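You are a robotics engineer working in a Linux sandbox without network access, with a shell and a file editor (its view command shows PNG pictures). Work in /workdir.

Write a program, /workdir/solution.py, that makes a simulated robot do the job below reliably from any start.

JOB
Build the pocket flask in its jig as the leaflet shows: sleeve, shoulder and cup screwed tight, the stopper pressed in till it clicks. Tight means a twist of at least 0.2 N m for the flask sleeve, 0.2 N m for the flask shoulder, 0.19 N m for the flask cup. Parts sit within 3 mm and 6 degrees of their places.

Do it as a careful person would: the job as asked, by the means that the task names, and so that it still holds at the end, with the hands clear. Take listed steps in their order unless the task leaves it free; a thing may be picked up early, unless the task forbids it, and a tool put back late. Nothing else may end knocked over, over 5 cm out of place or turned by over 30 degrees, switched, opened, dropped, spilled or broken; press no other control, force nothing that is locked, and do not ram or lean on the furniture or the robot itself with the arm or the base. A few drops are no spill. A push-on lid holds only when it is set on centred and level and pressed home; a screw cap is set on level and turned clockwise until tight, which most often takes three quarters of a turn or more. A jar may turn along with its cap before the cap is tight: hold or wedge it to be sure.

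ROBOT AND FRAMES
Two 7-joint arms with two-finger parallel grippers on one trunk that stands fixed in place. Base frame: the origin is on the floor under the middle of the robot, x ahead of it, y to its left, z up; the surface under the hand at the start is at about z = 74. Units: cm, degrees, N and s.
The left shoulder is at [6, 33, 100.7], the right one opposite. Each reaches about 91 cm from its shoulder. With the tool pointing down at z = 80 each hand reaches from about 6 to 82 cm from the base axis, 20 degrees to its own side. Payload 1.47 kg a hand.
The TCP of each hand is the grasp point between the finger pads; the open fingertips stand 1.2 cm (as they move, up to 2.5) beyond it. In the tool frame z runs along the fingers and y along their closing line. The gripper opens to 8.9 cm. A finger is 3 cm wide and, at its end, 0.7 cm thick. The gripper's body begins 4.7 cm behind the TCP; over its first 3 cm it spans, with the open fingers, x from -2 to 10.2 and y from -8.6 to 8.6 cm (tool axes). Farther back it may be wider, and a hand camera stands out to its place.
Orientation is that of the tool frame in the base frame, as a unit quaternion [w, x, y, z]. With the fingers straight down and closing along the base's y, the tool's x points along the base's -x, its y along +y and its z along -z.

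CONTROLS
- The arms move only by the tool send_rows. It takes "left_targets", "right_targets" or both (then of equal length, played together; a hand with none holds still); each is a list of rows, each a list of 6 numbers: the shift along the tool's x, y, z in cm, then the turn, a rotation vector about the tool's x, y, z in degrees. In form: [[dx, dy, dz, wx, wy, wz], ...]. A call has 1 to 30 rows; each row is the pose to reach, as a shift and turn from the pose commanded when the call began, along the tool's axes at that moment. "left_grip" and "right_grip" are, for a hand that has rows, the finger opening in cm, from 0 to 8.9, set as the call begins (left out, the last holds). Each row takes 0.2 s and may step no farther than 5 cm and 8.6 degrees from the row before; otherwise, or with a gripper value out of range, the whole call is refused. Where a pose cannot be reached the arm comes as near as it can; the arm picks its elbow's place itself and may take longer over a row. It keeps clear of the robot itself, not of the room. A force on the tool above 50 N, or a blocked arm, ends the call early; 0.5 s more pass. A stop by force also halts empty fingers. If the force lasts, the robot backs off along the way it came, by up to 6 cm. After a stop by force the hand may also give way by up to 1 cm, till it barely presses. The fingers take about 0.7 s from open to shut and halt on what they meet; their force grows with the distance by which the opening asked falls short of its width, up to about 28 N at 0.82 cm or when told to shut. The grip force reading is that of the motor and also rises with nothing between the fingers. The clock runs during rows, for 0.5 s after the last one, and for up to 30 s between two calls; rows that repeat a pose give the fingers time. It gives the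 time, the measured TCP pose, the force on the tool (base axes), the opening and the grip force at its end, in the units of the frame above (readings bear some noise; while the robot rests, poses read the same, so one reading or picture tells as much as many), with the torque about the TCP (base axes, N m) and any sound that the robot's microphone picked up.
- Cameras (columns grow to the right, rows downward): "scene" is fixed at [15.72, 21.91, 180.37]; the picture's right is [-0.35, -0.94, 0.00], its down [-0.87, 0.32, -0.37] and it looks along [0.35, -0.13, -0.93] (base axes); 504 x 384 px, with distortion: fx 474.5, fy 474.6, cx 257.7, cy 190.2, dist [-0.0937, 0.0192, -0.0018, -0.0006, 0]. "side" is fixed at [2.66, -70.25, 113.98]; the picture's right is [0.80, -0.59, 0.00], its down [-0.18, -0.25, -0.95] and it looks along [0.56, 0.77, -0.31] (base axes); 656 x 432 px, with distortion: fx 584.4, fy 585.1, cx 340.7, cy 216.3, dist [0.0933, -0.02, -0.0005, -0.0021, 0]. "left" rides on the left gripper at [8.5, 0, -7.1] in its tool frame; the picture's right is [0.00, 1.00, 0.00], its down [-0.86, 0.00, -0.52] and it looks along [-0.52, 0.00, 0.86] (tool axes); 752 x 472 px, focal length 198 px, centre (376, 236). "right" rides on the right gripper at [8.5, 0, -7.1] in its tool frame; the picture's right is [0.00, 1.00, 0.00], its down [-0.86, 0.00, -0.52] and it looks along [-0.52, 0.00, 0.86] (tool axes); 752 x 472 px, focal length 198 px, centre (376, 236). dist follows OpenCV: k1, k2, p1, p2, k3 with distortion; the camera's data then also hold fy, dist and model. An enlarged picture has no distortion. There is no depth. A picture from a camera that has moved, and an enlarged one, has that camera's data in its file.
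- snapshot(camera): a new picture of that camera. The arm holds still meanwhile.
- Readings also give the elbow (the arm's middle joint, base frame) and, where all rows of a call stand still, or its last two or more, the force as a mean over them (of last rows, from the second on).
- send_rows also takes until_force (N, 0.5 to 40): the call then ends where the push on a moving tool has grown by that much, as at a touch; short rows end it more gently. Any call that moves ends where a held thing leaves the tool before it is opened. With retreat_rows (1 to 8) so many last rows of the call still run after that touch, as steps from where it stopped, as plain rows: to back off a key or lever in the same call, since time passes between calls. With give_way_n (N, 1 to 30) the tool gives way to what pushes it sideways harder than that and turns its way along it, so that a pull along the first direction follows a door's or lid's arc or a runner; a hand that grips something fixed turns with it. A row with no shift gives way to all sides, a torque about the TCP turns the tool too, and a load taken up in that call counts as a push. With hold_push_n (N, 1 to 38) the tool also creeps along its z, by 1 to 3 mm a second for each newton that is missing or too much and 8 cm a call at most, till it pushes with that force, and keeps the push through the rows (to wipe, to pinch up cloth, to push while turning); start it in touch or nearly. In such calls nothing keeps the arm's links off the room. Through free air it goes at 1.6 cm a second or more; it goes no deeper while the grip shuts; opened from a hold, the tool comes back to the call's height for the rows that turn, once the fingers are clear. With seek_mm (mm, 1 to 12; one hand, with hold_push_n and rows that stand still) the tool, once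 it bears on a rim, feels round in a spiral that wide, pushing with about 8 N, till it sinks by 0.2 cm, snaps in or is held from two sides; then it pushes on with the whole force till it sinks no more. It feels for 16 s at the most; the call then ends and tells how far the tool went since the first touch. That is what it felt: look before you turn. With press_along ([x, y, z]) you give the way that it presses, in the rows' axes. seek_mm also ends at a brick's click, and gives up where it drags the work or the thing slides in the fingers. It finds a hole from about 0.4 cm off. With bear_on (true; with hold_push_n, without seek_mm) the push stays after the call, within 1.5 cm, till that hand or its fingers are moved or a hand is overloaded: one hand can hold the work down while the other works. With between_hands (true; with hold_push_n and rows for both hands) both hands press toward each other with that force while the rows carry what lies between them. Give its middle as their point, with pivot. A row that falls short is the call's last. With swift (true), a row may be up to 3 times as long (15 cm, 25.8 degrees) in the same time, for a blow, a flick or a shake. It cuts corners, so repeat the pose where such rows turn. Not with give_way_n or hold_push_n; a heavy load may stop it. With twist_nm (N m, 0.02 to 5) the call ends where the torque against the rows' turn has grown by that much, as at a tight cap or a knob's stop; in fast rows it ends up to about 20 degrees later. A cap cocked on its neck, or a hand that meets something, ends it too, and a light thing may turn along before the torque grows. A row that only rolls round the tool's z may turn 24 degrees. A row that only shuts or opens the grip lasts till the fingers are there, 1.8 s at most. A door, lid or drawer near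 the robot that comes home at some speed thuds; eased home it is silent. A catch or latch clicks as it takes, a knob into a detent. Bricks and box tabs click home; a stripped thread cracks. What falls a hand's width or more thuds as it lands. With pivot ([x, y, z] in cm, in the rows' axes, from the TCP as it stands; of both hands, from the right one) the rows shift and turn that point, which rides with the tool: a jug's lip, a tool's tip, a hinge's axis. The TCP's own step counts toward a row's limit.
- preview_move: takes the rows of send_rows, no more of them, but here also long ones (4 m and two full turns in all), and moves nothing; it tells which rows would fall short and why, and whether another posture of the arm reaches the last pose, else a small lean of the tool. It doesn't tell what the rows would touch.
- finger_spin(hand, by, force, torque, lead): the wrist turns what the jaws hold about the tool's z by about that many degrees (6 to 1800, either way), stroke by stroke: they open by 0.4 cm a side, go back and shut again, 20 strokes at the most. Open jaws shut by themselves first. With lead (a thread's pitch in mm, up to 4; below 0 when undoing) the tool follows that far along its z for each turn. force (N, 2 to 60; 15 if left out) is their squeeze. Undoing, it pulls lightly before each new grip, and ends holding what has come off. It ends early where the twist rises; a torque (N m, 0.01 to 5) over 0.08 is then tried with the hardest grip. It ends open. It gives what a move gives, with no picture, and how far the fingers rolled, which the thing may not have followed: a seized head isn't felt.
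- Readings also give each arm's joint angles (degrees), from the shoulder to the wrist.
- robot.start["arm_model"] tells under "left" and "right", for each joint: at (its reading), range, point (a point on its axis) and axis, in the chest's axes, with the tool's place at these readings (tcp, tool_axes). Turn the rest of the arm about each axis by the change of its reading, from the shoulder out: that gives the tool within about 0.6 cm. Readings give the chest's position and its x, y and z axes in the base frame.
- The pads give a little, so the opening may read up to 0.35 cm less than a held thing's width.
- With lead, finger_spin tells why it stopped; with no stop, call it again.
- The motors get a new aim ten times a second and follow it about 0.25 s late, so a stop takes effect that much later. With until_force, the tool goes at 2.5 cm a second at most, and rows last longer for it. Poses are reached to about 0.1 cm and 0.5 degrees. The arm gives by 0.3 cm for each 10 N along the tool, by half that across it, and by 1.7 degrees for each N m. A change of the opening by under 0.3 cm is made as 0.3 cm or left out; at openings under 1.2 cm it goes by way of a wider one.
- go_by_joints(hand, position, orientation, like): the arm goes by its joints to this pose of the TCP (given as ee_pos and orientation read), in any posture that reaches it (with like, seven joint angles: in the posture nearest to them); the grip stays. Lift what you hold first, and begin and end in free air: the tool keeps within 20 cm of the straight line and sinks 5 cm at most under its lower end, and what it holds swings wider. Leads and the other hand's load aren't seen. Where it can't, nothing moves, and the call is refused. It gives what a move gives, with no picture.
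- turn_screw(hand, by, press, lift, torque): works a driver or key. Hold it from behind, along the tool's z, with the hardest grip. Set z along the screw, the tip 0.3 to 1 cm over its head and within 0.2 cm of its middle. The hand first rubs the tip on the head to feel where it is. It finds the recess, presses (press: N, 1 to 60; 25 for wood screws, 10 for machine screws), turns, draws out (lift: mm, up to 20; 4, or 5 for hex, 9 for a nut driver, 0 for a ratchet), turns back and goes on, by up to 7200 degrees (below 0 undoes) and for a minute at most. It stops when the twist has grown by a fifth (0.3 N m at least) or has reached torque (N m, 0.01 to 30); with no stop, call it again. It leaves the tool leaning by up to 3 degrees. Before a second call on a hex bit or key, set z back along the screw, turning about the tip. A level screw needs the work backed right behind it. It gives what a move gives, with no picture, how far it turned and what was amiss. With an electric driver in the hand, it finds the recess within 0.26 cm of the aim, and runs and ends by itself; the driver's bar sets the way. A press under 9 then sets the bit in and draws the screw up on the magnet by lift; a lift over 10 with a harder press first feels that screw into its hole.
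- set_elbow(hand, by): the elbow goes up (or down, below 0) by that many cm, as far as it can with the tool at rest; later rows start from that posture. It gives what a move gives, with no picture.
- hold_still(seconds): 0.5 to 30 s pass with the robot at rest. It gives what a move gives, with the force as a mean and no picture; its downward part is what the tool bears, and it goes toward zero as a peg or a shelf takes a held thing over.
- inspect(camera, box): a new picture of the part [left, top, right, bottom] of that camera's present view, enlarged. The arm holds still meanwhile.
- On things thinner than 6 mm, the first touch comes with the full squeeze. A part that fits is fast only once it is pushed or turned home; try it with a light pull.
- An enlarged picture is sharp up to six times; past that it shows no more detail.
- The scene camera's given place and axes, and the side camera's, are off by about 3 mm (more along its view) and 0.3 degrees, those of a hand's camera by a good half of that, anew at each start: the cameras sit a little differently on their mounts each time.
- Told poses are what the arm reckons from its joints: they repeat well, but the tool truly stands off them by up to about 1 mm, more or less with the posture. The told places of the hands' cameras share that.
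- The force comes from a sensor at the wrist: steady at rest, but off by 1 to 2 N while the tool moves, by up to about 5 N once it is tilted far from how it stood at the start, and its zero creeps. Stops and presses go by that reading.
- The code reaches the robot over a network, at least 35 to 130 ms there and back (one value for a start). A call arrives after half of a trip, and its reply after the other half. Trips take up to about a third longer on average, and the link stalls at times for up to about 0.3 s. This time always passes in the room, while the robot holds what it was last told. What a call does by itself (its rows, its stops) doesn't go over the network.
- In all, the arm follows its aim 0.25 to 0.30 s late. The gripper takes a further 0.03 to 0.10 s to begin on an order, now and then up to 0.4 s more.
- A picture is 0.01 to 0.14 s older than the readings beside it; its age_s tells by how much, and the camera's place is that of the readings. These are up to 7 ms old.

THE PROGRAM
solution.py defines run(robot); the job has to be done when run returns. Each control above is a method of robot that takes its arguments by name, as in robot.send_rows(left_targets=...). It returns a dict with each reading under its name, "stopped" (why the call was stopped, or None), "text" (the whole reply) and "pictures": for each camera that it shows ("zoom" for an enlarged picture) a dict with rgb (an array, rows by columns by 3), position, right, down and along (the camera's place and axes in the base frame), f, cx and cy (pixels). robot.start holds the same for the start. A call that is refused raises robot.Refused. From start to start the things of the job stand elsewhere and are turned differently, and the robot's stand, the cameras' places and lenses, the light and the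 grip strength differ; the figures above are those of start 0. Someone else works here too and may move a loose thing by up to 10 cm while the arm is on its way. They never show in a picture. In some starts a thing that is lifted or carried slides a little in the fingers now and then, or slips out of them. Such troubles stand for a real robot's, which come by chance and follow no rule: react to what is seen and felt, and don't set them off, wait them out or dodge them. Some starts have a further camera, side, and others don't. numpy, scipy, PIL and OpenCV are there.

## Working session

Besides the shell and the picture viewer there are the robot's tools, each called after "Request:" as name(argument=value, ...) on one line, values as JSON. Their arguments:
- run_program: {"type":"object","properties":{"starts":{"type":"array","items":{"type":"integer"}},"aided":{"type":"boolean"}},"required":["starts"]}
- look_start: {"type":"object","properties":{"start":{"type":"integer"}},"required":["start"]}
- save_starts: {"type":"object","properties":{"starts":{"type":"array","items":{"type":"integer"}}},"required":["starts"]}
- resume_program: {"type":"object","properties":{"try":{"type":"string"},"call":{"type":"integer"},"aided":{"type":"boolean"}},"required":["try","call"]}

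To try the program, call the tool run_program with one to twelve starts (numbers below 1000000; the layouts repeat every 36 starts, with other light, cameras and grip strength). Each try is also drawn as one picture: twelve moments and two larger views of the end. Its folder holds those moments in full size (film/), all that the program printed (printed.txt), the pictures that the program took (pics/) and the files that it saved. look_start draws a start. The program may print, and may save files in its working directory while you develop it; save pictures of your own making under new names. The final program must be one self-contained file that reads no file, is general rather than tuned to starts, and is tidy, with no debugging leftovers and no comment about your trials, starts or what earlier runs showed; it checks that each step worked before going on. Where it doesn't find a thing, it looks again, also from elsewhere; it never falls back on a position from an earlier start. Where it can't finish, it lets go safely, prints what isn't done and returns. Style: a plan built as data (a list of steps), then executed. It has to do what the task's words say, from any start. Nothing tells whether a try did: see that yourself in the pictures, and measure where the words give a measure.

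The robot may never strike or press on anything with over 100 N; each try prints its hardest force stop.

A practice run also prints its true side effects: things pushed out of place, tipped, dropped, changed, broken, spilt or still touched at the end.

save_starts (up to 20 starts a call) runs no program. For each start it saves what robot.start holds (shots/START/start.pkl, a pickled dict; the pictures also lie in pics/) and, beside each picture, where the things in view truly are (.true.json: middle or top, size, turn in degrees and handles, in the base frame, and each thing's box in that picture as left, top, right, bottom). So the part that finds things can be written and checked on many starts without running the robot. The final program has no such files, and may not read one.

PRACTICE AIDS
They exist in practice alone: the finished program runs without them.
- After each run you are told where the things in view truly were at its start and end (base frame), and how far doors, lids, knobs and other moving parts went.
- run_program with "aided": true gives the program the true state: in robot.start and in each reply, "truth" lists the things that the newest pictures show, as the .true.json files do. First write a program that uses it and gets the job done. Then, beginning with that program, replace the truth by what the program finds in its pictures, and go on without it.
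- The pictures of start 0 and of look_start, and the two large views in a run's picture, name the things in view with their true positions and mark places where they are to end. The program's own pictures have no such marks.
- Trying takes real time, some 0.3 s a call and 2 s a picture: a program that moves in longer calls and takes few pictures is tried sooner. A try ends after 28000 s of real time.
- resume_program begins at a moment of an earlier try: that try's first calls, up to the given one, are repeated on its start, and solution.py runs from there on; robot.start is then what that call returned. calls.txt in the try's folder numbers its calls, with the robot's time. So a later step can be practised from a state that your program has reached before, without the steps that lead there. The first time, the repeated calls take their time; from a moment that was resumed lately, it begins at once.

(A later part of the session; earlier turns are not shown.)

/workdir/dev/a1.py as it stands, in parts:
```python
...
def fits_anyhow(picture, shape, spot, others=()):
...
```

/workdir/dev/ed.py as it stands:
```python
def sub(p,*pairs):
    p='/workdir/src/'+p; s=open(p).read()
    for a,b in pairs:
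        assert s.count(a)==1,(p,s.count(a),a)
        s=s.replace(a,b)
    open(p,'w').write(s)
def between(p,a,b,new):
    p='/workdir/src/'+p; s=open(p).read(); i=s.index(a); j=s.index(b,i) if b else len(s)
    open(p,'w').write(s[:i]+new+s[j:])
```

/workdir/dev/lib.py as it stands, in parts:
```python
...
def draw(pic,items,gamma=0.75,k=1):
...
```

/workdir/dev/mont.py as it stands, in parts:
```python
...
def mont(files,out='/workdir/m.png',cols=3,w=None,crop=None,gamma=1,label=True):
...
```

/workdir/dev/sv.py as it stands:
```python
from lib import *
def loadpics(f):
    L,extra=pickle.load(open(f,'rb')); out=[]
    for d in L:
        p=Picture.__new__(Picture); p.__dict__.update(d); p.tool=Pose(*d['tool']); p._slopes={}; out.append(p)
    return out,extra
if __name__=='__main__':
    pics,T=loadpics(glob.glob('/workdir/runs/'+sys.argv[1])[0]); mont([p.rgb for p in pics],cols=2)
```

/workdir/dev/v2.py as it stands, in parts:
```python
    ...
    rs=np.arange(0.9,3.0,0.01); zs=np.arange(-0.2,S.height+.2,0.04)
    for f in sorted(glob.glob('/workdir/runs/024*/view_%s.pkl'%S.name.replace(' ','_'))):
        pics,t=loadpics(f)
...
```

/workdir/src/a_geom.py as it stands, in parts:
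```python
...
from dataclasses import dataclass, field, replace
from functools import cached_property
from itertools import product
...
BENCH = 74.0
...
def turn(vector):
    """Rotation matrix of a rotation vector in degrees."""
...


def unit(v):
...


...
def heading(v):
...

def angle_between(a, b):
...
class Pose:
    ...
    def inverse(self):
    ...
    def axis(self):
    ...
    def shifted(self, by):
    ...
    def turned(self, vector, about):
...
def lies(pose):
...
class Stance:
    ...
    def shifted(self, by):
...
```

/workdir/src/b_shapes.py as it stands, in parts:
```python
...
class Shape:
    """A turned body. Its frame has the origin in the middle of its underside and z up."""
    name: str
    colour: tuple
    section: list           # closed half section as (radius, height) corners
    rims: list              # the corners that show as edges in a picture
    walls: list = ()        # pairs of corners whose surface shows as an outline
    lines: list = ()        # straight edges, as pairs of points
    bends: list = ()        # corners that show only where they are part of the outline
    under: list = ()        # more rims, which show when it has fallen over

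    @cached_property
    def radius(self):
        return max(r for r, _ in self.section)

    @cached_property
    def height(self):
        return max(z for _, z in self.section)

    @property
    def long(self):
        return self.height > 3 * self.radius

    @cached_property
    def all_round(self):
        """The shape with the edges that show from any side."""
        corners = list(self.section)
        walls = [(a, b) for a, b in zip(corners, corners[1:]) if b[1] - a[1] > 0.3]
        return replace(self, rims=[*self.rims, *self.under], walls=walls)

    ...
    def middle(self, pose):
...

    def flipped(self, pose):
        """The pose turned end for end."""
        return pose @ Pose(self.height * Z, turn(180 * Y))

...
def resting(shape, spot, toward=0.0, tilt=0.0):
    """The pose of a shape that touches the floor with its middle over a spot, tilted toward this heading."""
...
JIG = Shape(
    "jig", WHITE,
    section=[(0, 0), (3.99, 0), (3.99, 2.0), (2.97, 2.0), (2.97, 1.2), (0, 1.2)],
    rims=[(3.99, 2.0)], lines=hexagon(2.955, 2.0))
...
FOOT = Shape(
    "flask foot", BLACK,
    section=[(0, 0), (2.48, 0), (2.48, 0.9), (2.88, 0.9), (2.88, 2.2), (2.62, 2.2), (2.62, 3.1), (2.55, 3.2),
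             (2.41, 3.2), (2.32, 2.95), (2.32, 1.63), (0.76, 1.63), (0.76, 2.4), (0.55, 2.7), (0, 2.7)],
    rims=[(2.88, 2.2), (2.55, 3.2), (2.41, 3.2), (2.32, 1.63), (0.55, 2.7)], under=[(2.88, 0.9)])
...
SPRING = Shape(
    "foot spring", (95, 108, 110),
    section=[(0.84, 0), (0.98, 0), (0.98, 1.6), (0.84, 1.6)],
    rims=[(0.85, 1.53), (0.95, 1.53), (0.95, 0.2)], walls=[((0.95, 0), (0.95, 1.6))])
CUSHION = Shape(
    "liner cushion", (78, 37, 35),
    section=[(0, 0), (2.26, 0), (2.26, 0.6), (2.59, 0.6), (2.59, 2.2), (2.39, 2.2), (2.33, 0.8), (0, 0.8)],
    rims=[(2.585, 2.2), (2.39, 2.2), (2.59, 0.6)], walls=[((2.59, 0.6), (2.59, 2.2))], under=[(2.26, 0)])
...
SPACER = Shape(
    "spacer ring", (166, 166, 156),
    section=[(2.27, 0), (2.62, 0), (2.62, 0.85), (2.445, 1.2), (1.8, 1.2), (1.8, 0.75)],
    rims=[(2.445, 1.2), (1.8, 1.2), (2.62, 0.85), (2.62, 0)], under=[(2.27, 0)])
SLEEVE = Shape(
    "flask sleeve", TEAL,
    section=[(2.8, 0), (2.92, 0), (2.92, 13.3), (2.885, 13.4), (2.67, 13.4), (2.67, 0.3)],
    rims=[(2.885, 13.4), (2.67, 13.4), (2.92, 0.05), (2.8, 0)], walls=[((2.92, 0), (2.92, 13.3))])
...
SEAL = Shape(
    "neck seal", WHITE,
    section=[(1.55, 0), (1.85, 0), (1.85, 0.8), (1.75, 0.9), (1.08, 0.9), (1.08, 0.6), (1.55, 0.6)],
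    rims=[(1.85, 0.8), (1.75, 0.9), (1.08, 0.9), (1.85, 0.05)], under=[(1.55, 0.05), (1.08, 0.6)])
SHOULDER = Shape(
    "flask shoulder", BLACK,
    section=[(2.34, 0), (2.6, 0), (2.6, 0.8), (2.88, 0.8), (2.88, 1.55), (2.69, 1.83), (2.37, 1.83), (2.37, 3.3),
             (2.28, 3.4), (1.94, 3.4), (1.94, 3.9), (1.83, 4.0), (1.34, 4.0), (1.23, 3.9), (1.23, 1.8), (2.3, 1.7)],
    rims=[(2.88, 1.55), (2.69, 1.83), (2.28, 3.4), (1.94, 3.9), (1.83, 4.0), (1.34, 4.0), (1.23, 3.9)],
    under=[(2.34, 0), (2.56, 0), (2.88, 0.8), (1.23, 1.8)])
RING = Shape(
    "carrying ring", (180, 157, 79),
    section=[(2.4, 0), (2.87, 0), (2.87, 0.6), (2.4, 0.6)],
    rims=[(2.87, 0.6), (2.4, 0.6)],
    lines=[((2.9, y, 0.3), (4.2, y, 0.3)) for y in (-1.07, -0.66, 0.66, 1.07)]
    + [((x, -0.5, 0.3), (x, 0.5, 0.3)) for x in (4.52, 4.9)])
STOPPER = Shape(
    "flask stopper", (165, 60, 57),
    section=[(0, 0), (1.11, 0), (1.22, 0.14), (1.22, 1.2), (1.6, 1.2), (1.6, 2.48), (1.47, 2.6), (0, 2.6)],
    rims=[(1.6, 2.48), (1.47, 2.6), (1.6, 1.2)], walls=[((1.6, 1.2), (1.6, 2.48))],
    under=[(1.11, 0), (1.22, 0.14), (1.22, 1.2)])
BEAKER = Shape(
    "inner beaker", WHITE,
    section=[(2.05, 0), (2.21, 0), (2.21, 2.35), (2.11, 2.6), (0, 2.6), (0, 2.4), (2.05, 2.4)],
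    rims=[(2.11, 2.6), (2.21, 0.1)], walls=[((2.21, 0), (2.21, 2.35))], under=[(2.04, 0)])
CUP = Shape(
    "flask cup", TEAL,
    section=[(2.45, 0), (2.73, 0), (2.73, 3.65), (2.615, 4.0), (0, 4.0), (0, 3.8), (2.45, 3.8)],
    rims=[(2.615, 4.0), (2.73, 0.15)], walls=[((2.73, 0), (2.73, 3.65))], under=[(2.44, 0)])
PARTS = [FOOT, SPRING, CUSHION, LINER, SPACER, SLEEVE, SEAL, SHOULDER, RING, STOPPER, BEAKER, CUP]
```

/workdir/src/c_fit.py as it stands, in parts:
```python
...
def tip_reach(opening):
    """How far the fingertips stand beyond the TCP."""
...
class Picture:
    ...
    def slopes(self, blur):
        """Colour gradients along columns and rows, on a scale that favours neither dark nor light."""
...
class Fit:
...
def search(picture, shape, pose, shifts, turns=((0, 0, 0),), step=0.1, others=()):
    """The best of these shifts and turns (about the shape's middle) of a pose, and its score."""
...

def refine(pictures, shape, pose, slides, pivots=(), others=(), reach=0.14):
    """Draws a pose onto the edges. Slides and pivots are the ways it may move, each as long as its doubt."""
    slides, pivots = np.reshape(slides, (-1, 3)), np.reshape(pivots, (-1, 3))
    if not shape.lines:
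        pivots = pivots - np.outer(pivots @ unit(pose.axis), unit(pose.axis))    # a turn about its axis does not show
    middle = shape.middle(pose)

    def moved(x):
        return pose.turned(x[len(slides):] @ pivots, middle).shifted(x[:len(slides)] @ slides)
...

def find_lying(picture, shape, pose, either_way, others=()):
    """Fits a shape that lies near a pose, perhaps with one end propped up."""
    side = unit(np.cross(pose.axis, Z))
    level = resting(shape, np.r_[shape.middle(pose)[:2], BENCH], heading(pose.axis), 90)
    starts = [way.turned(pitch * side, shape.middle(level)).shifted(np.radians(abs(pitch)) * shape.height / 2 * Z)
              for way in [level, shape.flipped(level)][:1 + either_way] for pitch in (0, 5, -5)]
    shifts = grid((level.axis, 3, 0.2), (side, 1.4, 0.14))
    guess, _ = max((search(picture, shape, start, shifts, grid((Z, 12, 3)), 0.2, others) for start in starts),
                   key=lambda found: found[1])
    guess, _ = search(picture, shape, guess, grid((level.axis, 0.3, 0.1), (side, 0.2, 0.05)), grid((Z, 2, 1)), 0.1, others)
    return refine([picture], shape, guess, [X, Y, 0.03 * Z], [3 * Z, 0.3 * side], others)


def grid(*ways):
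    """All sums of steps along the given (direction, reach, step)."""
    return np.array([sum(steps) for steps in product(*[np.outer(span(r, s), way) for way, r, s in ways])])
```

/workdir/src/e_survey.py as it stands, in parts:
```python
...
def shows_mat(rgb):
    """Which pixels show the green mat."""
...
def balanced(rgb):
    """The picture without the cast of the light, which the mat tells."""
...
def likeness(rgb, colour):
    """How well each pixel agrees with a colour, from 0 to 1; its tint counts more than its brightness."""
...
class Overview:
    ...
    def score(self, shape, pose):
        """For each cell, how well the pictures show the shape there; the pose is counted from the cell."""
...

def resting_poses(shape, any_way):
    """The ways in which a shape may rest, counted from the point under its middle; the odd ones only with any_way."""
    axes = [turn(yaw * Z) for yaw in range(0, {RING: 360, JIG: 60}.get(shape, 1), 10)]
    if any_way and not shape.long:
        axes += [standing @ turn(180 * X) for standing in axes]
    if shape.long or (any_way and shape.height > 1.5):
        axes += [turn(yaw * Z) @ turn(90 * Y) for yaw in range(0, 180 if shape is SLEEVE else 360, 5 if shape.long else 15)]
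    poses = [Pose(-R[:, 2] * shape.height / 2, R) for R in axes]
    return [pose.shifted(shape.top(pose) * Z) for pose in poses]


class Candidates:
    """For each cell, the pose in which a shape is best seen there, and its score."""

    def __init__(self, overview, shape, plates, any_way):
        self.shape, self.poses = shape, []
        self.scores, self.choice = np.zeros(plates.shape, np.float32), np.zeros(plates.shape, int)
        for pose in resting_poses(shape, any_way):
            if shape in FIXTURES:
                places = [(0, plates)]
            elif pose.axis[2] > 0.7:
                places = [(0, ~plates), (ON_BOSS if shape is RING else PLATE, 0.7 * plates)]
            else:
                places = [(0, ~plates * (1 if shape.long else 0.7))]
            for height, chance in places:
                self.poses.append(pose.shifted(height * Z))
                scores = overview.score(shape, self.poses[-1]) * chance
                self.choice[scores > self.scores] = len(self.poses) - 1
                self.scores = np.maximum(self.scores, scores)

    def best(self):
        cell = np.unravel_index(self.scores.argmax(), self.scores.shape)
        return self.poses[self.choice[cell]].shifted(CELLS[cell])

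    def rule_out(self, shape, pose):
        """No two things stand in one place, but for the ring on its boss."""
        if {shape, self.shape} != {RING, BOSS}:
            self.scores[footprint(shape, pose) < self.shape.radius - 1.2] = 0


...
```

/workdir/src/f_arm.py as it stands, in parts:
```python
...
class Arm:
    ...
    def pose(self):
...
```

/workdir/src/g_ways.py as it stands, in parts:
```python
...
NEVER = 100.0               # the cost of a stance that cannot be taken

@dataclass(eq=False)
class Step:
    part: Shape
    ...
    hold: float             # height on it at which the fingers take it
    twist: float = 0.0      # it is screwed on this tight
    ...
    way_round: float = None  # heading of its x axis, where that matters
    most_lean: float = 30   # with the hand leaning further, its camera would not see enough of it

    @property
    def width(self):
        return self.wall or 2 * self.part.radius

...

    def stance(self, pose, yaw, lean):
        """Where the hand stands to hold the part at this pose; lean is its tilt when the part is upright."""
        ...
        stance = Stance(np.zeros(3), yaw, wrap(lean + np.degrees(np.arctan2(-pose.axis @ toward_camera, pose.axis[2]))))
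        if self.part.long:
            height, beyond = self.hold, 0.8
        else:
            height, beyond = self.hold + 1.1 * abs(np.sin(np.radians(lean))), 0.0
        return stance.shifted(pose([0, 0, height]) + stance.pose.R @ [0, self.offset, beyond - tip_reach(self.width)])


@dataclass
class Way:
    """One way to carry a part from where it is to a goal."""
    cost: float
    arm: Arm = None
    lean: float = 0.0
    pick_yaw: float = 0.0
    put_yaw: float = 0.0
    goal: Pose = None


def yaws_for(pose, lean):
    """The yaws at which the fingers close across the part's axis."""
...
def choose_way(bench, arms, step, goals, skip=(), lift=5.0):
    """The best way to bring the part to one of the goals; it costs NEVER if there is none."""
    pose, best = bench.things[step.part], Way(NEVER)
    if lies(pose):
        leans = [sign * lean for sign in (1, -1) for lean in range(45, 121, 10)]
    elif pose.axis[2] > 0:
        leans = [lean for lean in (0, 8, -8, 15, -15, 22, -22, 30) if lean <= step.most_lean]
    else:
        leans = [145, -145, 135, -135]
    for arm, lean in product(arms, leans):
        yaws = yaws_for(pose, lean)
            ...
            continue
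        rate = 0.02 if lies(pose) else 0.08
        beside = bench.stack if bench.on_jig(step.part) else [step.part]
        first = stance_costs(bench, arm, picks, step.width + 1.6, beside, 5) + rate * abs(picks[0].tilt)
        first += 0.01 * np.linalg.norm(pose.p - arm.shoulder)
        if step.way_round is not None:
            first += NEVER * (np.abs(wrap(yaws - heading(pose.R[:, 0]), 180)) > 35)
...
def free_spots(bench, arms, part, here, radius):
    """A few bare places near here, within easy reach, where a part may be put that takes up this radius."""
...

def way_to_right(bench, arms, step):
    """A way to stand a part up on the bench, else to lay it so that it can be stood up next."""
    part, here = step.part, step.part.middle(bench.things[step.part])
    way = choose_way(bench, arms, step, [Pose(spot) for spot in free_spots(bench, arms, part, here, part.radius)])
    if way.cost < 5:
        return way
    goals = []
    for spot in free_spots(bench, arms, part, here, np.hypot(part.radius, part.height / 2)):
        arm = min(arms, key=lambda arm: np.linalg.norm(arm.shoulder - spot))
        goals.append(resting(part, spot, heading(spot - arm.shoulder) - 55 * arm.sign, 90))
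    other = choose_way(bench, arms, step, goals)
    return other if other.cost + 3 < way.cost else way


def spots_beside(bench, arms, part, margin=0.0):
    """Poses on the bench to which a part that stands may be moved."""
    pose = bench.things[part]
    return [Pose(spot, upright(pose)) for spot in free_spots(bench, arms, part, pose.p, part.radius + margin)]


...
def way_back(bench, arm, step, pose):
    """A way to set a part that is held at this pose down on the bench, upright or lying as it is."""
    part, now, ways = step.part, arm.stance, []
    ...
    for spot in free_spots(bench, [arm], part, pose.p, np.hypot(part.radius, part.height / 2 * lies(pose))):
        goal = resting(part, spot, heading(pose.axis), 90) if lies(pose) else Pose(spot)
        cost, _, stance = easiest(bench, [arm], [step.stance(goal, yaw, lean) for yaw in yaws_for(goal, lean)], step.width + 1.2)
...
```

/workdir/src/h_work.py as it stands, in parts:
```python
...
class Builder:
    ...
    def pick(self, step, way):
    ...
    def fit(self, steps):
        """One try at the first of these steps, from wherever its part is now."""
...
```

```bash
cd /workdir/dev && cat > p1.py <<'EOF'
from ed import *
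between('b_shapes.py','''        corners = list(self.section)
        walls''','''    @cached_property
    def _filled''','''        def apart(corners, others):
            return [a for a in corners if all(np.hypot(a[0] - b[0], a[1] - b[1]) > 0.11 for b in others)]

        walls = [(a, b) for a, b in zip(self.section, self.section[1:]) if b[1] - a[1] > 0.3]
        rims = [*self.under, *apart(self.rims, self.under)]
        return replace(self, rims=rims, walls=walls, bends=apart([end for wall in walls for end in wall], rims))

''')
sub('b_shapes.py',('under=[(2.04, 0)]','under=[(2.24, 0), (2.04, 0)]'),('under=[(2.44, 0)]','under=[(2.75, 0.05), (2.44, 0.03)]'),
('under=[(1.55, 0.05), (1.08, 0.6)]','under=[(1.8, 0), (1.53, 0.1), (1.08, 0.62)]'),
('''walls=[((0.95, 0), (0.95, 1.6))])''','''walls=[((0.95, 0), (0.95, 1.6))],
    under=[(0.95, z) for z in (0.03, 0.41, 0.8, 1.19, 1.57)])'''))
EOF
python3 p1.py; cat > a2.py <<'EOF'
from a1 import *
ims=[]
for S,run,k in ((SEAL,0,1),(SEAL,17,1),(BEAKER,17,0),(CUP,13,2),(CUP,0,1),(SPRING,0,0),(SPRING,0,2),(SPRING,13,1)):
    pics,t=loadpics('/workdir/runs/024_start%d/view_%s.pkl'%(run,S.name.replace(' ','_'))); p=pics[k]; c=np.array(t['centre'])
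    F=fits_anyhow(p,S,np.r_[c[:2],74]); g=max((e for e in F if abs(angle_between(e[2].pose.axis,Z)-t['tilt'])<20),key=lambda e:e[1])[2]
    print(S.name,[(a,round(b,2),round(g.match,2),g.expected) for a,b,g in F])
    ims.append(draw(p,[(S.all_round,g.pose)])[36:436,176:576])
mont(ims,cols=4)
EOF
python3 a2.py
```

```text
neck seal [(0, 0.73, 0.65, 250), (14, 0.7, 0.58, 247), (28, 0.62, 0.45, 237), (45, 0.54, 0.52, 231), (70, 0.6, 0.55, 249), (90, 0.54, 0.52, 262), (106, 0.59, 0.55, 255), (135, 0.6, 0.51, 229), (152, 0.61, 0.55, 252), (166, 0.71, 0.68, 254), (180, 0.81, 0.9, 265)]
neck seal [(0, 0.27, 0.3, 234), (14, 0.31, 0.28, 252), (28, 0.36, 0.37, 265), (45, 0.4, 0.43, 235), (70, 0.52, 0.53, 204), (90, 0.66, 0.87, 206), (106, 0.52, 0.41, 124), (135, 0.53, 0.45, 221), (152, 0.29, 0.35, 252), (166, 0.28, 0.32, 254), (180, 0.25, 0.28, 256)]
inner beaker [(0, 0.8, 0.67, 194), (14, 0.74, 0.66, 194), (28, 0.66, 0.6, 220), (45, 0.69, 0.59, 221), (70, 0.58, 0.47, 188), (90, 0.46, 0.46, 180), (106, 0.6, 0.65, 259), (135, 0.67, 0.72, 229), (152, 0.66, 0.71, 228), (166, 0.67, 0.58, 243), (180, 0.86, 0.91, 260)]
flask cup [(0, 0.71, 0.72, 269), (14, 0.58, 0.58, 276), (28, 0.57, 0.46, 379), (45, 0.53, 0.54, 329), (70, 0.52, 0.54, 248), (90, 0.42, 0.36, 235), (106, 0.45, 0.34, 342), (135, 0.55, 0.58, 303), (152, 0.54, 0.46, 237), (166, 0.57, 0.57, 351), (180, 0.75, 0.93, 385)]
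flask cup [(0, 0.33, 0.32, 276), (14, 0.38, 0.32, 350), (28, 0.42, 0.41, 264), (45, 0.38, 0.36, 261), (70, 0.34, 0.39, 244), (90, 0.67, 0.69, 294), (106, 0.35, 0.37, 296), (135, 0.31, 0.32, 352), (152, 0.34, 0.33, 363), (166, 0.36, 0.38, 345), (180, 0.27, 0.3, 357)]
foot spring [(0, 0.29, 0.29, 95), (14, 0.36, 0.34, 61), (28, 0.31, 0.51, 59), (45, 0.3, 0.3, 111), (70, 0.22, 0.28, 137), (90, 0.48, 0.48, 128), (106, 0.25, 0.26, 148), (135, 0.29, 0.32, 139), (152, 0.31, 0.51, 59), (166, 0.36, 0.36, 59), (180, 0.27, 0.38, 80)]
foot spring [(0, 0.47, 0.59, 124), (14, 0.49, 0.6, 109), (28, 0.52, 0.68, 59), (45, 0.56, 0.68, 103), (70, 0.49, 0.62, 134), (90, 0.54, 0.7, 154), (106, 0.46, 0.64, 134), (135, 0.53, 0.65, 81), (152, 0.52, 0.64, 69), (166, 0.54, 0.61, 59), (180, 0.49, 0.61, 122)]
foot spring [(0, 0.32, 0.43, 104), (14, 0.4, 0.5, 94), (28, 0.47, 0.59, 59), (45, 0.46, 0.58, 59), (70, 0.31, 0.26, 129), (90, 0.39, 0.52, 154), (106, 0.36, 0.33, 135), (135, 0.46, 0.53, 59), (152, 0.47, 0.59, 59), (166, 0.38, 0.57, 94), (180, 0.33, 0.42, 109)]
```

View /workdir/m.png

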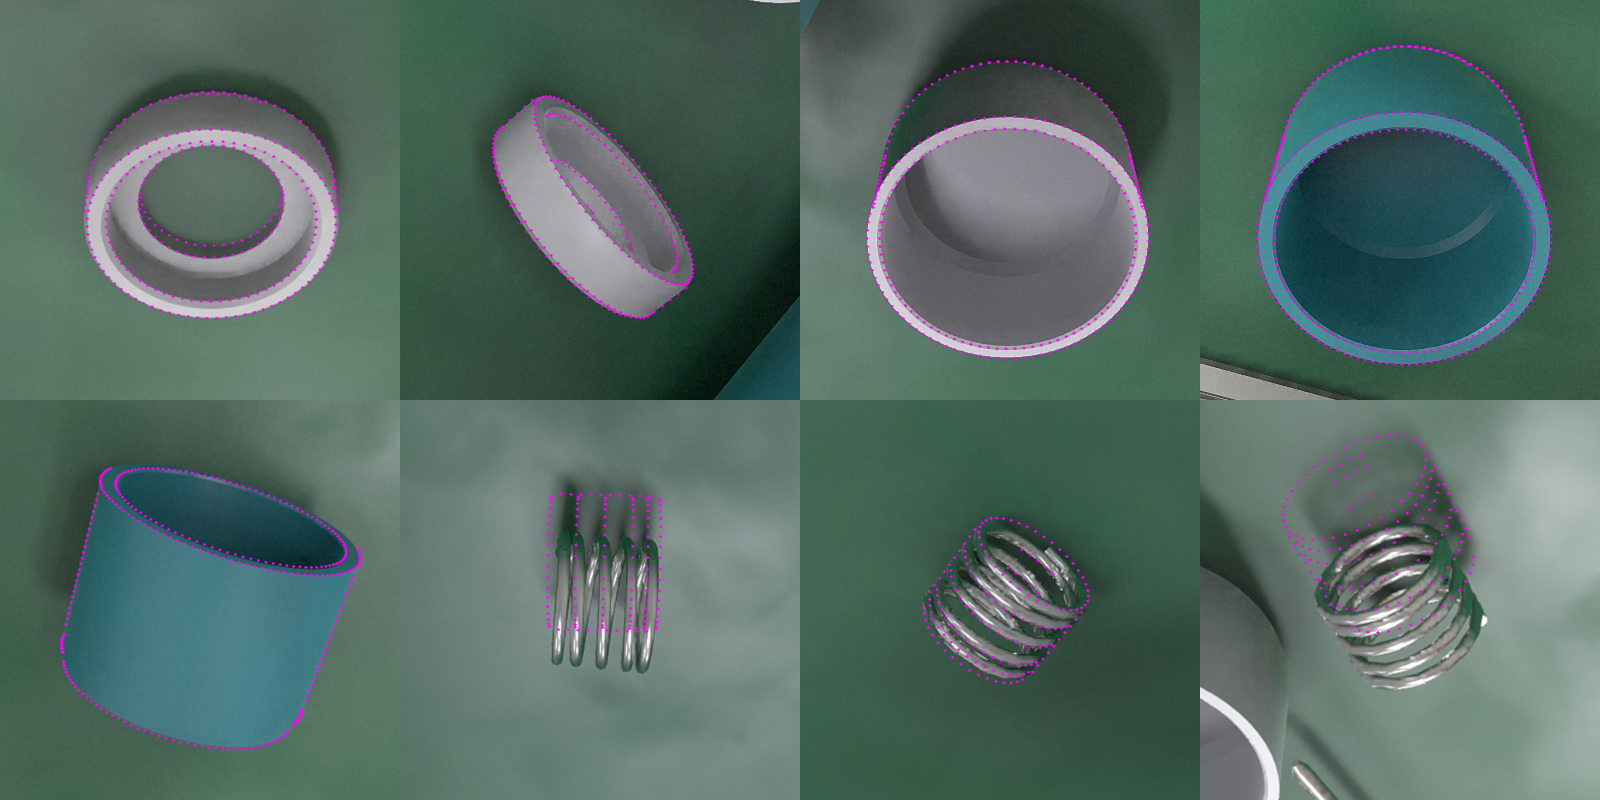

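```bash
cd /workdir/dev && cat > a3.py <<'EOF'
from a1 import *
ims=[]
for run in (0,13,17):
    pics,t=loadpics('/workdir/runs/024_start%d/view_foot_spring.pkl'%run)
    for p in pics[:3 if run!=17 else 2]:
        L=likeness(balanced(p.rgb),SPRING.colour); M=~shows_mat(p.rgb)
        gx,gy=p.slopes(1.0); B=np.sqrt((gx**2+gy**2).sum(-1)); B=B/(B+0.05)
        row=[p.rgb]+[np.dstack([np.uint8(255*a)]*3) for a in (L,M,B)]
        ims+= [cv2.resize(np.ascontiguousarray(a[76:396,216:536]),(190,190),interpolation=cv2.INTER_AREA) for a in row]
mont(ims,cols=8)
EOF
python3 a3.py
```

```text
(no output)
```

View /workdir/m.png

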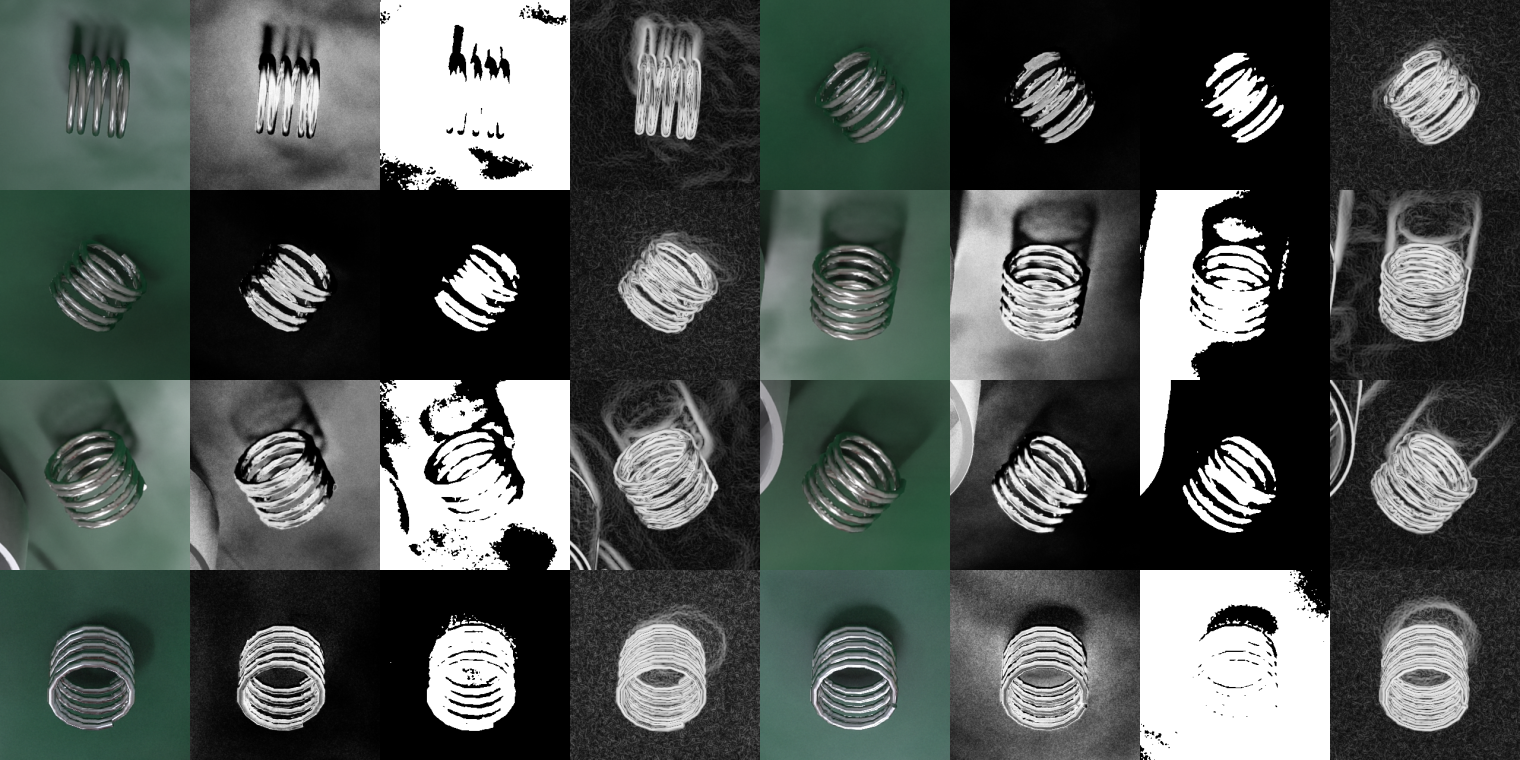

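```bash
cd /workdir/dev && cat > a3.py <<'EOF'
from a1 import *
S=replace(SPRING,rims=[(0.95,z) for z in np.linspace(0.03,1.57,int(sys.argv[1]))]); ims=[]; rng=np.random.default_rng(1); st=float(sys.argv[2])
for run in (0,13,17,9):
    pics,t=loadpics('/workdir/runs/024_start%d/view_foot_spring.pkl'%run); c=np.array(t['centre'])
    for p in pics:
        spot=np.r_[c[:2]+rng.uniform(-1,1,2),74]; F=[]
        for tilt in (0,90):
            n=24 if tilt else 1
            g,_=max((search(p,S,resting(S,spot,a,tilt),grid((X,1.8,.2),(Y,1.8,.2)),step=st) for a in np.arange(n)*360/n),key=lambda e:e[1])
            F.append(search(p,S,g,grid((X,.3,.05),(Y,.3,.05)),grid((Z,9,3)),step=st))
        g=max(F,key=lambda e:e[1])[0]; print(run,t['tilt'],t['yaw'],[round(f[1],2) for f in F],(S.middle(g)-c).round(2),round(heading(g.axis)))
        ims.append(draw(p,[(SPRING,g)])[86:386,226:526])
mont(ims,cols=6)
EOF
python3 a3.py 12 0.02; python3 a3.py 12 0.08
```

```text
0 90 39.0 [0.11, 0.52] [ 0.17  0.25 -0.02] -48
0 90 39.0 [0.3, 0.46] [-0.16 -0.05 -0.02] -48
0 90 39.0 [0.3, 0.44] [-0.18 -0.   -0.02] 126
13 90 -5.0 [0.45, 0.49] [ 0.06  0.02 -0.02] -90
13 90 -5.0 [0.37, 0.45] [ 0.1  -0.04 -0.02] 87
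13 90 -5.0 [0.34, 0.5] [ 0.01 -0.02 -0.02] -90
17 0 -58.0 [0.66, 0.43] [-0.04 -0.02  0.  ] 0
17 0 -58.0 [0.66, 0.5] [-0.04 -0.09  0.  ] 0
17 0 -58.0 [0.67, 0.45] [-0.08  0.06  0.  ] 0
9 180 85.0 [0.66, 0.42] [0.06 0.07 0.  ] 0
9 180 85.0 [0.68, 0.39] [0.1  0.01 0.  ] 0
9 180 85.0 [0.69, 0.4] [0.02 0.01 0.  ] 0
0 90 39.0 [0.22, 0.53] [ 0.22  0.3  -0.02] -45
0 90 39.0 [0.4, 0.51] [-0.16 -0.05 -0.02] -48
0 90 39.0 [0.4, 0.54] [-0.23 -0.   -0.02] -54
13 90 -5.0 [0.56, 0.5] [-0.04 -0.13 -0.2 ] 0
13 90 -5.0 [0.48, 0.5] [ 0.15  0.06 -0.02] -90
13 90 -5.0 [0.46, 0.55] [ 0.01 -0.02 -0.02] 90
17 0 -58.0 [0.71, 0.52] [ 0.01 -0.02  0.  ] 0
17 0 -58.0 [0.68, 0.57] [ 0.01 -0.04  0.  ] 0
17 0 -58.0 [0.68, 0.55] [-0.03  0.01  0.  ] 0
9 180 85.0 [0.67, 0.49] [0.06 0.02 0.  ] 0
9 180 85.0 [0.59, 0.44] [ 0.1  -0.04  0.  ] 0
9 180 85.0 [0.68, 0.45] [0.02 0.01 0.  ] 0
```

```bash
cd /workdir/dev && cat > p1.py <<'EOF'
from ed import *
sub('b_shapes.py',
('''    under: list = ()        # more rims, which show when it has fallen over
''','''    under: list = ()        # more rims, which show when it has fallen over
    lying: float = 90       # its tilt when it lies on its side
'''),
('''        return self.height > 3 * self.radius
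''','''        return self.height > 3 * self.radius

    @property
    def flat(self):
        return self.height < 0.6 * self.radius
'''),
('''        return replace(self, rims=rims, walls=walls, bends=apart([end for wall in walls for end in wall], rims))
''','''        bends = apart([end for wall in walls for end in wall], rims)
        return replace(self, rims=rims, walls=walls, bends=bends) if self.under else self
'''),
('''walls=[((0.95, 0), (0.95, 1.6))],
    under=[(0.95, z) for z in (0.03, 0.41, 0.8, 1.19, 1.57)])''','''walls=[((0.95, 0), (0.95, 1.6))])
COILS = replace(SPRING, rims=[(0.95, z) for z in np.linspace(0.03, 1.57, 12)])'''),
('''(2.88, 0.8), (1.23, 1.8)])''','''(2.88, 0.8), (1.23, 1.8)], lying=106)'''))
between('c_fit.py','def find_lying','def grid','''def find_lying(picture, shape, pose, either_way, others=()):
    """Fits a long shape that lies near a pose, perhaps with one end propped up."""
    side = unit(np.cross(pose.axis, Z))
    level = resting(shape, shape.spot(pose), heading(pose.axis), 90)
    starts = [way.turned(pitch * side, shape.middle(level)).shifted(np.radians(abs(pitch)) * shape.height / 2 * Z)
              for way in [level, shape.flipped(level)][:1 + either_way] for pitch in (0, 5, -5)]
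    guess, _ = best_of(picture, shape, starts, grid((level.axis, 3, 0.2), (side, 1.4, 0.14)), grid((Z, 12, 3)), 0.2, others)
    guess, _ = search(picture, shape, guess, grid((level.axis, 0.3, 0.1), (side, 0.2, 0.05)), grid((Z, 2, 1)), 0.1, others)
    return refine([picture], shape, guess, [X, Y, 0.03 * Z], [3 * Z, 0.3 * side], others)


def find_fallen(picture, shape, spot, others=()):
    """Fits a short shape that rests near a spot in any way: upright, leaning, on its side or on its head."""
    def roughly(model, tilt, step):
        headings = np.linspace(0, 360, 1 + round(23 * np.sin(np.radians(tilt))), endpoint=False)
        starts = [resting(shape, spot, toward, tilt) for toward in headings]
        return best_of(picture, model, starts, grid((X, 2.2, 0.2), (Y, 2.2, 0.2)), step=step, others=others)[0]

    if shape is SPRING:     # its bright coils fit any outline, so only their run is judged
        fits = [Fit(*search(picture, COILS, roughly(COILS, tilt, 0.02), grid((X, 0.3, 0.05), (Y, 0.3, 0.05)),
                            grid((Z, 9, 3)), 0.02, others)) for tilt in (0, 90)]
        return max((Fit(fit.pose, fit.match * (1.6 if lies(fit.pose) else 1.35)) for fit in fits), key=lambda fit: fit.match)
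    fits, nearer = [], unit(picture.eye - spot)
    for tilt in (0, 14, 28, 45, 70, 90, 106, 135, 152, 166, 180):
        guess = roughly(shape.all_round, tilt, 0.2)
        guess, _ = search(picture, shape.all_round, guess.shifted(0.4 * nearer),
                          grid((X, 0.3, 0.1), (Y, 0.3, 0.1), (nearer, 0.5, 0.5)),
                          grid((guess.R[:, 0], 5, 5), (guess.R[:, 1], 5, 5)), others=others)
        fits.append(refine([picture], shape.all_round, guess, [X, Y, Z], [5 * X, 5 * Y, 5 * Z], others))
    return max(fits, key=lambda fit: fit.expected * (fit.match - 0.5))


''')
sub('c_fit.py',('''def refine(pictures''','''def best_of(picture, shape, poses, *more, **options):
    """The same search from several poses."""
    return max((search(picture, shape, pose, *more, **options) for pose in poses), key=lambda found: found[1])


def refine(pictures'''))
sub('b_shapes.py',('''    def flipped(self, pose):''','''    def spot(self, pose):
        """The point of the bench under its middle."""
        return np.r_[self.middle(pose)[:2], BENCH]

    def flipped(self, pose):'''))
between('e_survey.py','def resting_poses','class Candidates','''def resting_poses(shape, any_way):
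    """The ways in which a shape may rest, counted from the point under its middle; the odd ones only with any_way."""
    ways = [(yaw, 0) for yaw in range(0, {RING: 360, JIG: 60}.get(shape, 1), 10)]
    if any_way and shape.under:
        ways += [(0, 180)]
    if shape.long or (any_way and shape is not RING):
        ways += [(yaw, shape.lying) for yaw in range(0, 180 if shape is SLEEVE else 360, 5 if shape.long else 15)]
    return [resting(shape, np.zeros(3), *way) for way in ways]


''')
sub('e_survey.py',('scores = overview.score(shape, self.poses[-1]) * chance','scores = overview.score(shape if pose.axis[2] > 0.7 else shape.all_round, self.poses[-1]) * chance'))
EOF
python3 p1.py; cat > a1.py <<'EOF'
from sv import *
for S in [p for p in PARTS if p.name.split()[-1] in sys.argv[1:] and p is not RING]:
    rng=np.random.default_rng(0); R=[]
    for f in sorted(glob.glob('/workdir/runs/024*/view_%s.pkl'%S.name.replace(' ','_'))):
        pics,t=loadpics(f); c=np.array(t['centre'])
        for k,p in enumerate(pics):
            b=find_fallen(p,S,np.r_[c[:2]+rng.uniform(-1.5,1.5,2),74]); tl=angle_between(b.pose.axis,Z); off=S.middle(b.pose)-c
            bad=abs(tl-t['tilt'])%(180 if S is SPRING else 999)>5 or np.abs(off).max()>0.32; R.append(round(b.match,2))
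            if bad: print(S.name,f.split('/')[-2],k,t['tilt'],round(tl),off.round(2),round(b.match,2))
    print(S.name,sorted(R),flush=True)
EOF
(OMP_NUM_THREADS=1 python3 a1.py spring ring seal shoulder cushion > /tmp/a1.txt &  OMP_NUM_THREADS=1 python3 a1.py stopper beaker cup foot > /tmp/a2.txt; wait); cat /tmp/a1.txt /tmp/a2.txt
```

```text
foot spring [0.71, 0.74, 0.77, 0.79, 0.79, 0.81, 0.89, 0.89, 0.89, 0.9, 0.93, 0.97]
liner cushion [0.91, 0.96, 0.96, 0.97, 0.98, 0.98, 0.98, 0.99, 0.99, 0.99, 0.99, 1.0, 1.0, 1.0, 1.0]
spacer ring [0.81, 0.85, 0.86, 0.87, 0.88, 0.89, 0.98, 0.99, 0.99, 0.99, 0.99, 1.0, 1.0, 1.0, 1.0]
neck seal [0.67, 0.86, 0.87, 0.9, 0.93, 0.93, 0.94, 0.94, 0.95, 0.95, 0.95, 0.96, 0.96, 0.96, 0.97]
flask shoulder [0.85, 0.86, 0.86, 0.88, 0.88, 0.88, 0.88, 0.89, 0.89, 0.91, 0.91, 0.92, 0.92, 0.93, 0.95]
flask foot 024_start0 0 0 82 [-0.73 -1.17  1.2 ] 1.0
flask foot 024_start0 1 0 0 [-1.18 -1.49  0.34] 0.0
flask foot 024_start0 2 0 73 [0.86 0.61 1.48] 0.79
flask foot [0.0, 0.79, 0.86, 0.88, 0.88, 0.92, 0.92, 0.94, 0.95, 0.95, 0.95, 0.95, 0.96, 0.96, 1.0]
flask stopper [0.87, 0.88, 0.88, 0.89, 0.89, 0.89, 0.9, 0.91, 0.92, 0.95, 0.97, 0.97, 0.98, 0.98, 0.99]
inner beaker [0.69, 0.71, 0.72, 0.78, 0.78, 0.79, 0.8, 0.82, 0.82, 0.83, 0.84, 0.9, 0.93, 0.93, 0.94]
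flask cup [0.58, 0.69, 0.75, 0.78, 0.8, 0.8, 0.88, 0.89, 0.89, 0.91, 0.92, 0.93, 0.95, 0.96, 0.97]
```

```bash
cd /workdir/dev && cat > p1.py <<'EOF'
from ed import *
sub('a_geom.py',('from functools import cached_property','from functools import cache, cached_property'))
sub('c_fit.py',('''    return max(fits, key=lambda fit: fit.expected * (fit.match - 0.5))
''','''    fit = max(fits, key=lambda fit: fit.expected * (fit.match - 0.5))
    return Fit(fit.pose, fit.match * (fit.expected > 100))
'''))
sub('g_ways.py',
('''@dataclass(eq=False)
class Step:''','''@cache
def fallen_hold(part, lean):
    """Where the fingertips go on a short part that is to be rolled over, as (ahead, up), and how well they hold there.

    Their pads have to bear on its widest band while their corners keep off the bench, before and after."""
    across, _, along = turn(-lean * Y).T * [[1], [1], [-1]]
    tips = grid((X, 2, 0.05), (Z, 5, 0.05))
    widest = [z for r, z in part.section if r > part.radius - 0.05]
    beyond = tips[:, None] - np.outer(np.linspace(min(widest), max(widest), 9), Z)
    inside = np.min([beyond @ along, 2.5 - beyond @ along, 1.5 - np.abs(beyond @ across)], axis=0)
    corners = tips + np.array([1.5 * across, -1.5 * across])[:, None]
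    off_end = corners[..., 2] if abs(lean) < 90 else part.height - corners[..., 2]
    off_side = part.radius - np.sign(lean) * corners[..., 0] + 2 * (part.flat and abs(lean) > 90)
    hold = np.sqrt(np.clip(inside / 0.8, 0, 1)).mean(1) * (np.minimum(off_end, off_side).min(0) > 0.15)
    return tips[hold.argmax(), ::2], hold.max()


@dataclass(eq=False)
class Step:'''),
('''    most_lean: float = 30   # with the hand leaning further, its camera would not see enough of it
''','''    most_lean: float = 30   # with the hand leaning further, its camera would not see enough of it
    fallen: bool = False    # it is short and has to be rolled over
'''),
('''        if self.part.long:
            height, beyond = self.hold, 0.8
        else:
            height, beyond = self.hold + 1.1 * abs(np.sin(np.radians(lean))), 0.0
        return stance.shifted(pose([0, 0, height]) + stance.pose.R @ [0, self.offset, beyond - tip_reach(self.width)])
''','''        if self.part.long:
            ahead, height, beyond = 0.0, self.hold, 0.8
        elif self.fallen:
            (ahead, height), beyond = fallen_hold(self.part, round(lean))[0], 0.0
        else:
            ahead, height, beyond = 0.0, self.hold + 1.1 * abs(np.sin(np.radians(lean))), 0.0
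        tips = pose([0, 0, height]) + ahead * np.cross(pose.axis, stance.pose.R[:, 1])
        return stance.shifted(tips + stance.pose.R @ [0, self.offset, beyond - tip_reach(self.width)])

    def leans(self, pose):
        """The leans with which the part may be taken from this pose."""
        if pose.axis[2] > 0.7:
            return [lean for lean in (0, 8, -8, 15, -15, 22, -22, 30) if lean <= self.most_lean]
        if self.part.long:
            return [sign * lean for sign in (1, -1) for lean in range(45, 121, 10)]
        if lies(pose):
            return [-38, -30, -20, 53, 60, 68, 76, 89]
        return [180, 165, 155, 143, -125, -115, -106]
'''),
('''    if lies(pose):
        leans = [sign * lean for sign in (1, -1) for lean in range(45, 121, 10)]
    elif pose.axis[2] > 0:
        leans = [lean for lean in (0, 8, -8, 15, -15, 22, -22, 30) if lean <= step.most_lean]
    else:
        leans = [145, -145, 135, -135]
    for arm, lean in product(arms, leans):''','''    for arm, lean in product(arms, step.leans(pose)):'''),
('''        rate = 0.02 if lies(pose) else 0.08
''','''        rate = 0.08 if pose.axis[2] > 0.7 else 0.02
'''),
('''        first += 0.01 * np.linalg.norm(pose.p - arm.shoulder)
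''','''        first += 0.01 * np.linalg.norm(pose.p - arm.shoulder) + np.array([8 * abs(pick.pose.R[:, 1] @ pose.axis) for pick in picks])
        if step.fallen:
            first += 10 * max(0.75 - fallen_hold(step.part, lean)[1], 0)
'''))
between('g_ways.py','def way_to_right','def spots_beside','''def way_to_right(bench, arms, step):
    """A way to stand a part up on the bench, else to set it down so that it topples upright or can be stood up next."""
    part, pose, best = step.part, bench.things[step.part], Way(NEVER)
    on_head = pose.axis[2] < -0.7 and not part.long
    for extra, tilt in [(0, 0), (3, 65 if part.flat else part.lying)] + [(8, 180)] * on_head:
        if best.cost < extra + 2:
            break
        goals = []
        for spot in free_spots(bench, arms, part, part.spot(pose), np.hypot(part.radius, part.height / 2 * bool(tilt))):
            arm = min(arms, key=lambda arm: np.linalg.norm(arm.shoulder - spot))
            swings = [55] if part.long or tilt % 180 == 0 else range(0, 360, 30)
            goals += [resting(part, spot, heading(spot - arm.shoulder) - swing * arm.sign, tilt) for swing in swings]
        way = choose_way(bench, arms, step, goals)
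        best = min(best, replace(way, cost=way.cost + extra), key=lambda way: way.cost)
    return best


''')
sub('g_ways.py',('''upright or lying as it is."""''','''upright, lying or on its head as it is."""'''),
('''resting(part, spot, heading(pose.axis), 90) if lies(pose) else Pose(spot)''','''resting(part, spot, heading(pose.axis), part.lying if lies(pose) else 180 * (pose.axis[2] < 0))'''))
EOF
python3 p1.py; python3 - <<'EOF'
import sys; sys.path.insert(0,'/workdir/dev')
from lib import *
for S in (FOOT,SPRING,CUSHION,SPACER,SEAL,SHOULDER,STOPPER,BEAKER,CUP):
    print(S.name[-8:],*['%d:(%.1f %.1f) %.2f'%(l,*fallen_hold(S,l)[0],fallen_hold(S,l)[1]) for l in (-38,-20,53,68,76,89,180,165,143,-125,-106)])
# sign check: tips must lie 'ahead' along the fingers
st=Step(CUP,RING,0,0.9,fallen=True)
for pose,lean in ((resting(CUP,74*Z,30,90),68),(resting(CUP,74*Z,30,90),-30),(resting(CUP,74*Z,30,180),143),(resting(CUP,74*Z,30,180),-115),(resting(CUP,74*Z,30,0),68)):
    s=st.stance(pose,yaws_for(pose,lean)[0],lean); T=s.pose; t=tip_reach(st.width)
    print(lean,round(s.tilt),T([[1.5,0,t],[-1.5,0,t]])[:,2]-74,'band in tool',T.inverse(pose([[0,0,0],[0,0,3.65]]))-t*Z)
EOF
```

```text
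ask foot -38:(-1.1 1.1) 0.96 -20:(-1.0 0.7) 0.96 53:(1.1 1.4) 0.96 68:(1.0 1.6) 0.97 76:(1.0 1.7) 0.97 89:(0.9 1.7) 1.00 180:(-0.7 2.8) 0.96 165:(0.9 2.6) 0.97 143:(1.1 2.1) 0.97 -125:(-1.1 1.8) 0.98 -106:(-1.0 1.6) 0.99
t spring -38:(0.4 1.1) 0.05 -20:(0.6 0.7) 0.28 53:(-0.1 1.4) 0.03 68:(0.2 1.6) 0.17 76:(0.5 1.7) 0.45 89:(0.8 1.7) 0.71 180:(-0.7 1.4) 0.67 165:(-0.7 1.1) 0.38 143:(-0.4 0.5) 0.05 -125:(0.1 0.2) 0.03 -106:(-0.4 0.0) 0.39
 cushion -38:(-1.1 1.1) 0.90 -20:(-1.0 0.7) 0.90 53:(1.0 1.4) 0.91 68:(1.0 1.6) 0.91 76:(0.9 1.7) 0.91 89:(0.9 1.7) 0.96 180:(0.7 2.0) 0.67 165:(1.0 1.7) 0.63 143:(1.1 1.1) 0.60 -125:(-1.0 0.8) 0.61 -106:(-0.9 0.6) 0.62
cer ring -38:(-1.2 1.1) 0.39 -20:(-1.1 0.7) 0.33 53:(1.0 1.4) 0.41 68:(0.8 1.6) 0.39 76:(0.7 1.7) 0.38 89:(0.7 1.7) 0.50 180:(0.7 1.0) 0.80 165:(1.0 0.7) 0.71 143:(1.2 0.1) 0.67 -125:(-1.0 -0.2) 0.69 -106:(-0.9 -0.4) 0.71
eck seal -38:(-0.5 1.1) 0.03 -20:(-0.2 0.7) 0.09 53:(0.8 1.4) 0.23 68:(0.8 1.6) 0.37 76:(0.7 1.7) 0.36 89:(0.7 1.7) 0.48 180:(0.8 0.7) 0.53 165:(1.2 0.4) 0.46 143:(1.2 -0.2) 0.43 -125:(-0.9 -0.5) 0.45 -106:(-0.7 -0.7) 0.46
shoulder -38:(-1.1 1.1) 0.90 -20:(-1.0 0.7) 0.92 53:(1.1 1.4) 0.91 68:(1.0 1.6) 0.93 76:(1.0 1.7) 0.93 89:(0.9 1.7) 0.98 180:(-0.7 2.4) 1.00 165:(-0.2 2.5) 1.00 143:(0.3 2.4) 1.00 -125:(-1.4 1.7) 1.00 -106:(-1.6 1.3) 1.00
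 stopper -38:(-0.2 1.1) 0.87 -20:(0.0 0.7) 0.96 53:(0.5 1.4) 0.88 68:(0.9 1.6) 0.98 76:(1.0 1.7) 1.00 89:(0.9 1.8) 1.00 180:(-0.7 2.4) 0.71 165:(0.0 2.1) 0.46 143:(0.2 1.5) 0.20 -125:(-0.6 1.2) 0.31 -106:(-0.8 1.0) 0.62
r beaker -38:(-0.9 1.1) 0.66 -20:(-0.7 0.7) 0.66 53:(1.0 1.4) 0.73 68:(0.9 1.6) 0.72 76:(1.0 1.7) 0.71 89:(0.9 1.7) 0.79 180:(-0.5 2.4) 0.75 165:(0.6 2.1) 0.74 143:(0.9 1.5) 0.74 -125:(-0.9 1.2) 0.81 -106:(-1.0 1.0) 0.81
lask cup -38:(-0.9 1.4) 0.62 -20:(-0.4 0.9) 0.52 53:(1.0 1.4) 0.75 68:(1.0 1.9) 0.65 76:(1.4 2.0) 0.63 89:(1.5 1.8) 0.61 180:(0.2 2.9) 0.49 165:(0.6 3.2) 0.51 143:(0.9 2.8) 0.61 -125:(-1.0 2.3) 0.74 -106:(-1.5 1.8) 0.64
68 -22 [1.218 2.342] band in tool [[-2.118 -0.    -0.169]
 [ 1.267  0.    -1.536]]
-30 60 [3.229 0.631] band in tool [[ 1.343  0.     0.726]
 [-0.482  0.    -2.435]]
143 -37 [0.347 2.153] band in tool [[-0.976 -0.    -2.708]
 [ 1.22   0.     0.207]]
-115 65 [3.209 0.491] band in tool [[ 1.441 -0.    -1.996]
 [-1.867  0.    -0.454]]
68 68 [3.291 0.509] band in tool [[-2.118  0.    -0.169]
 [ 1.267  0.    -1.536]]
```

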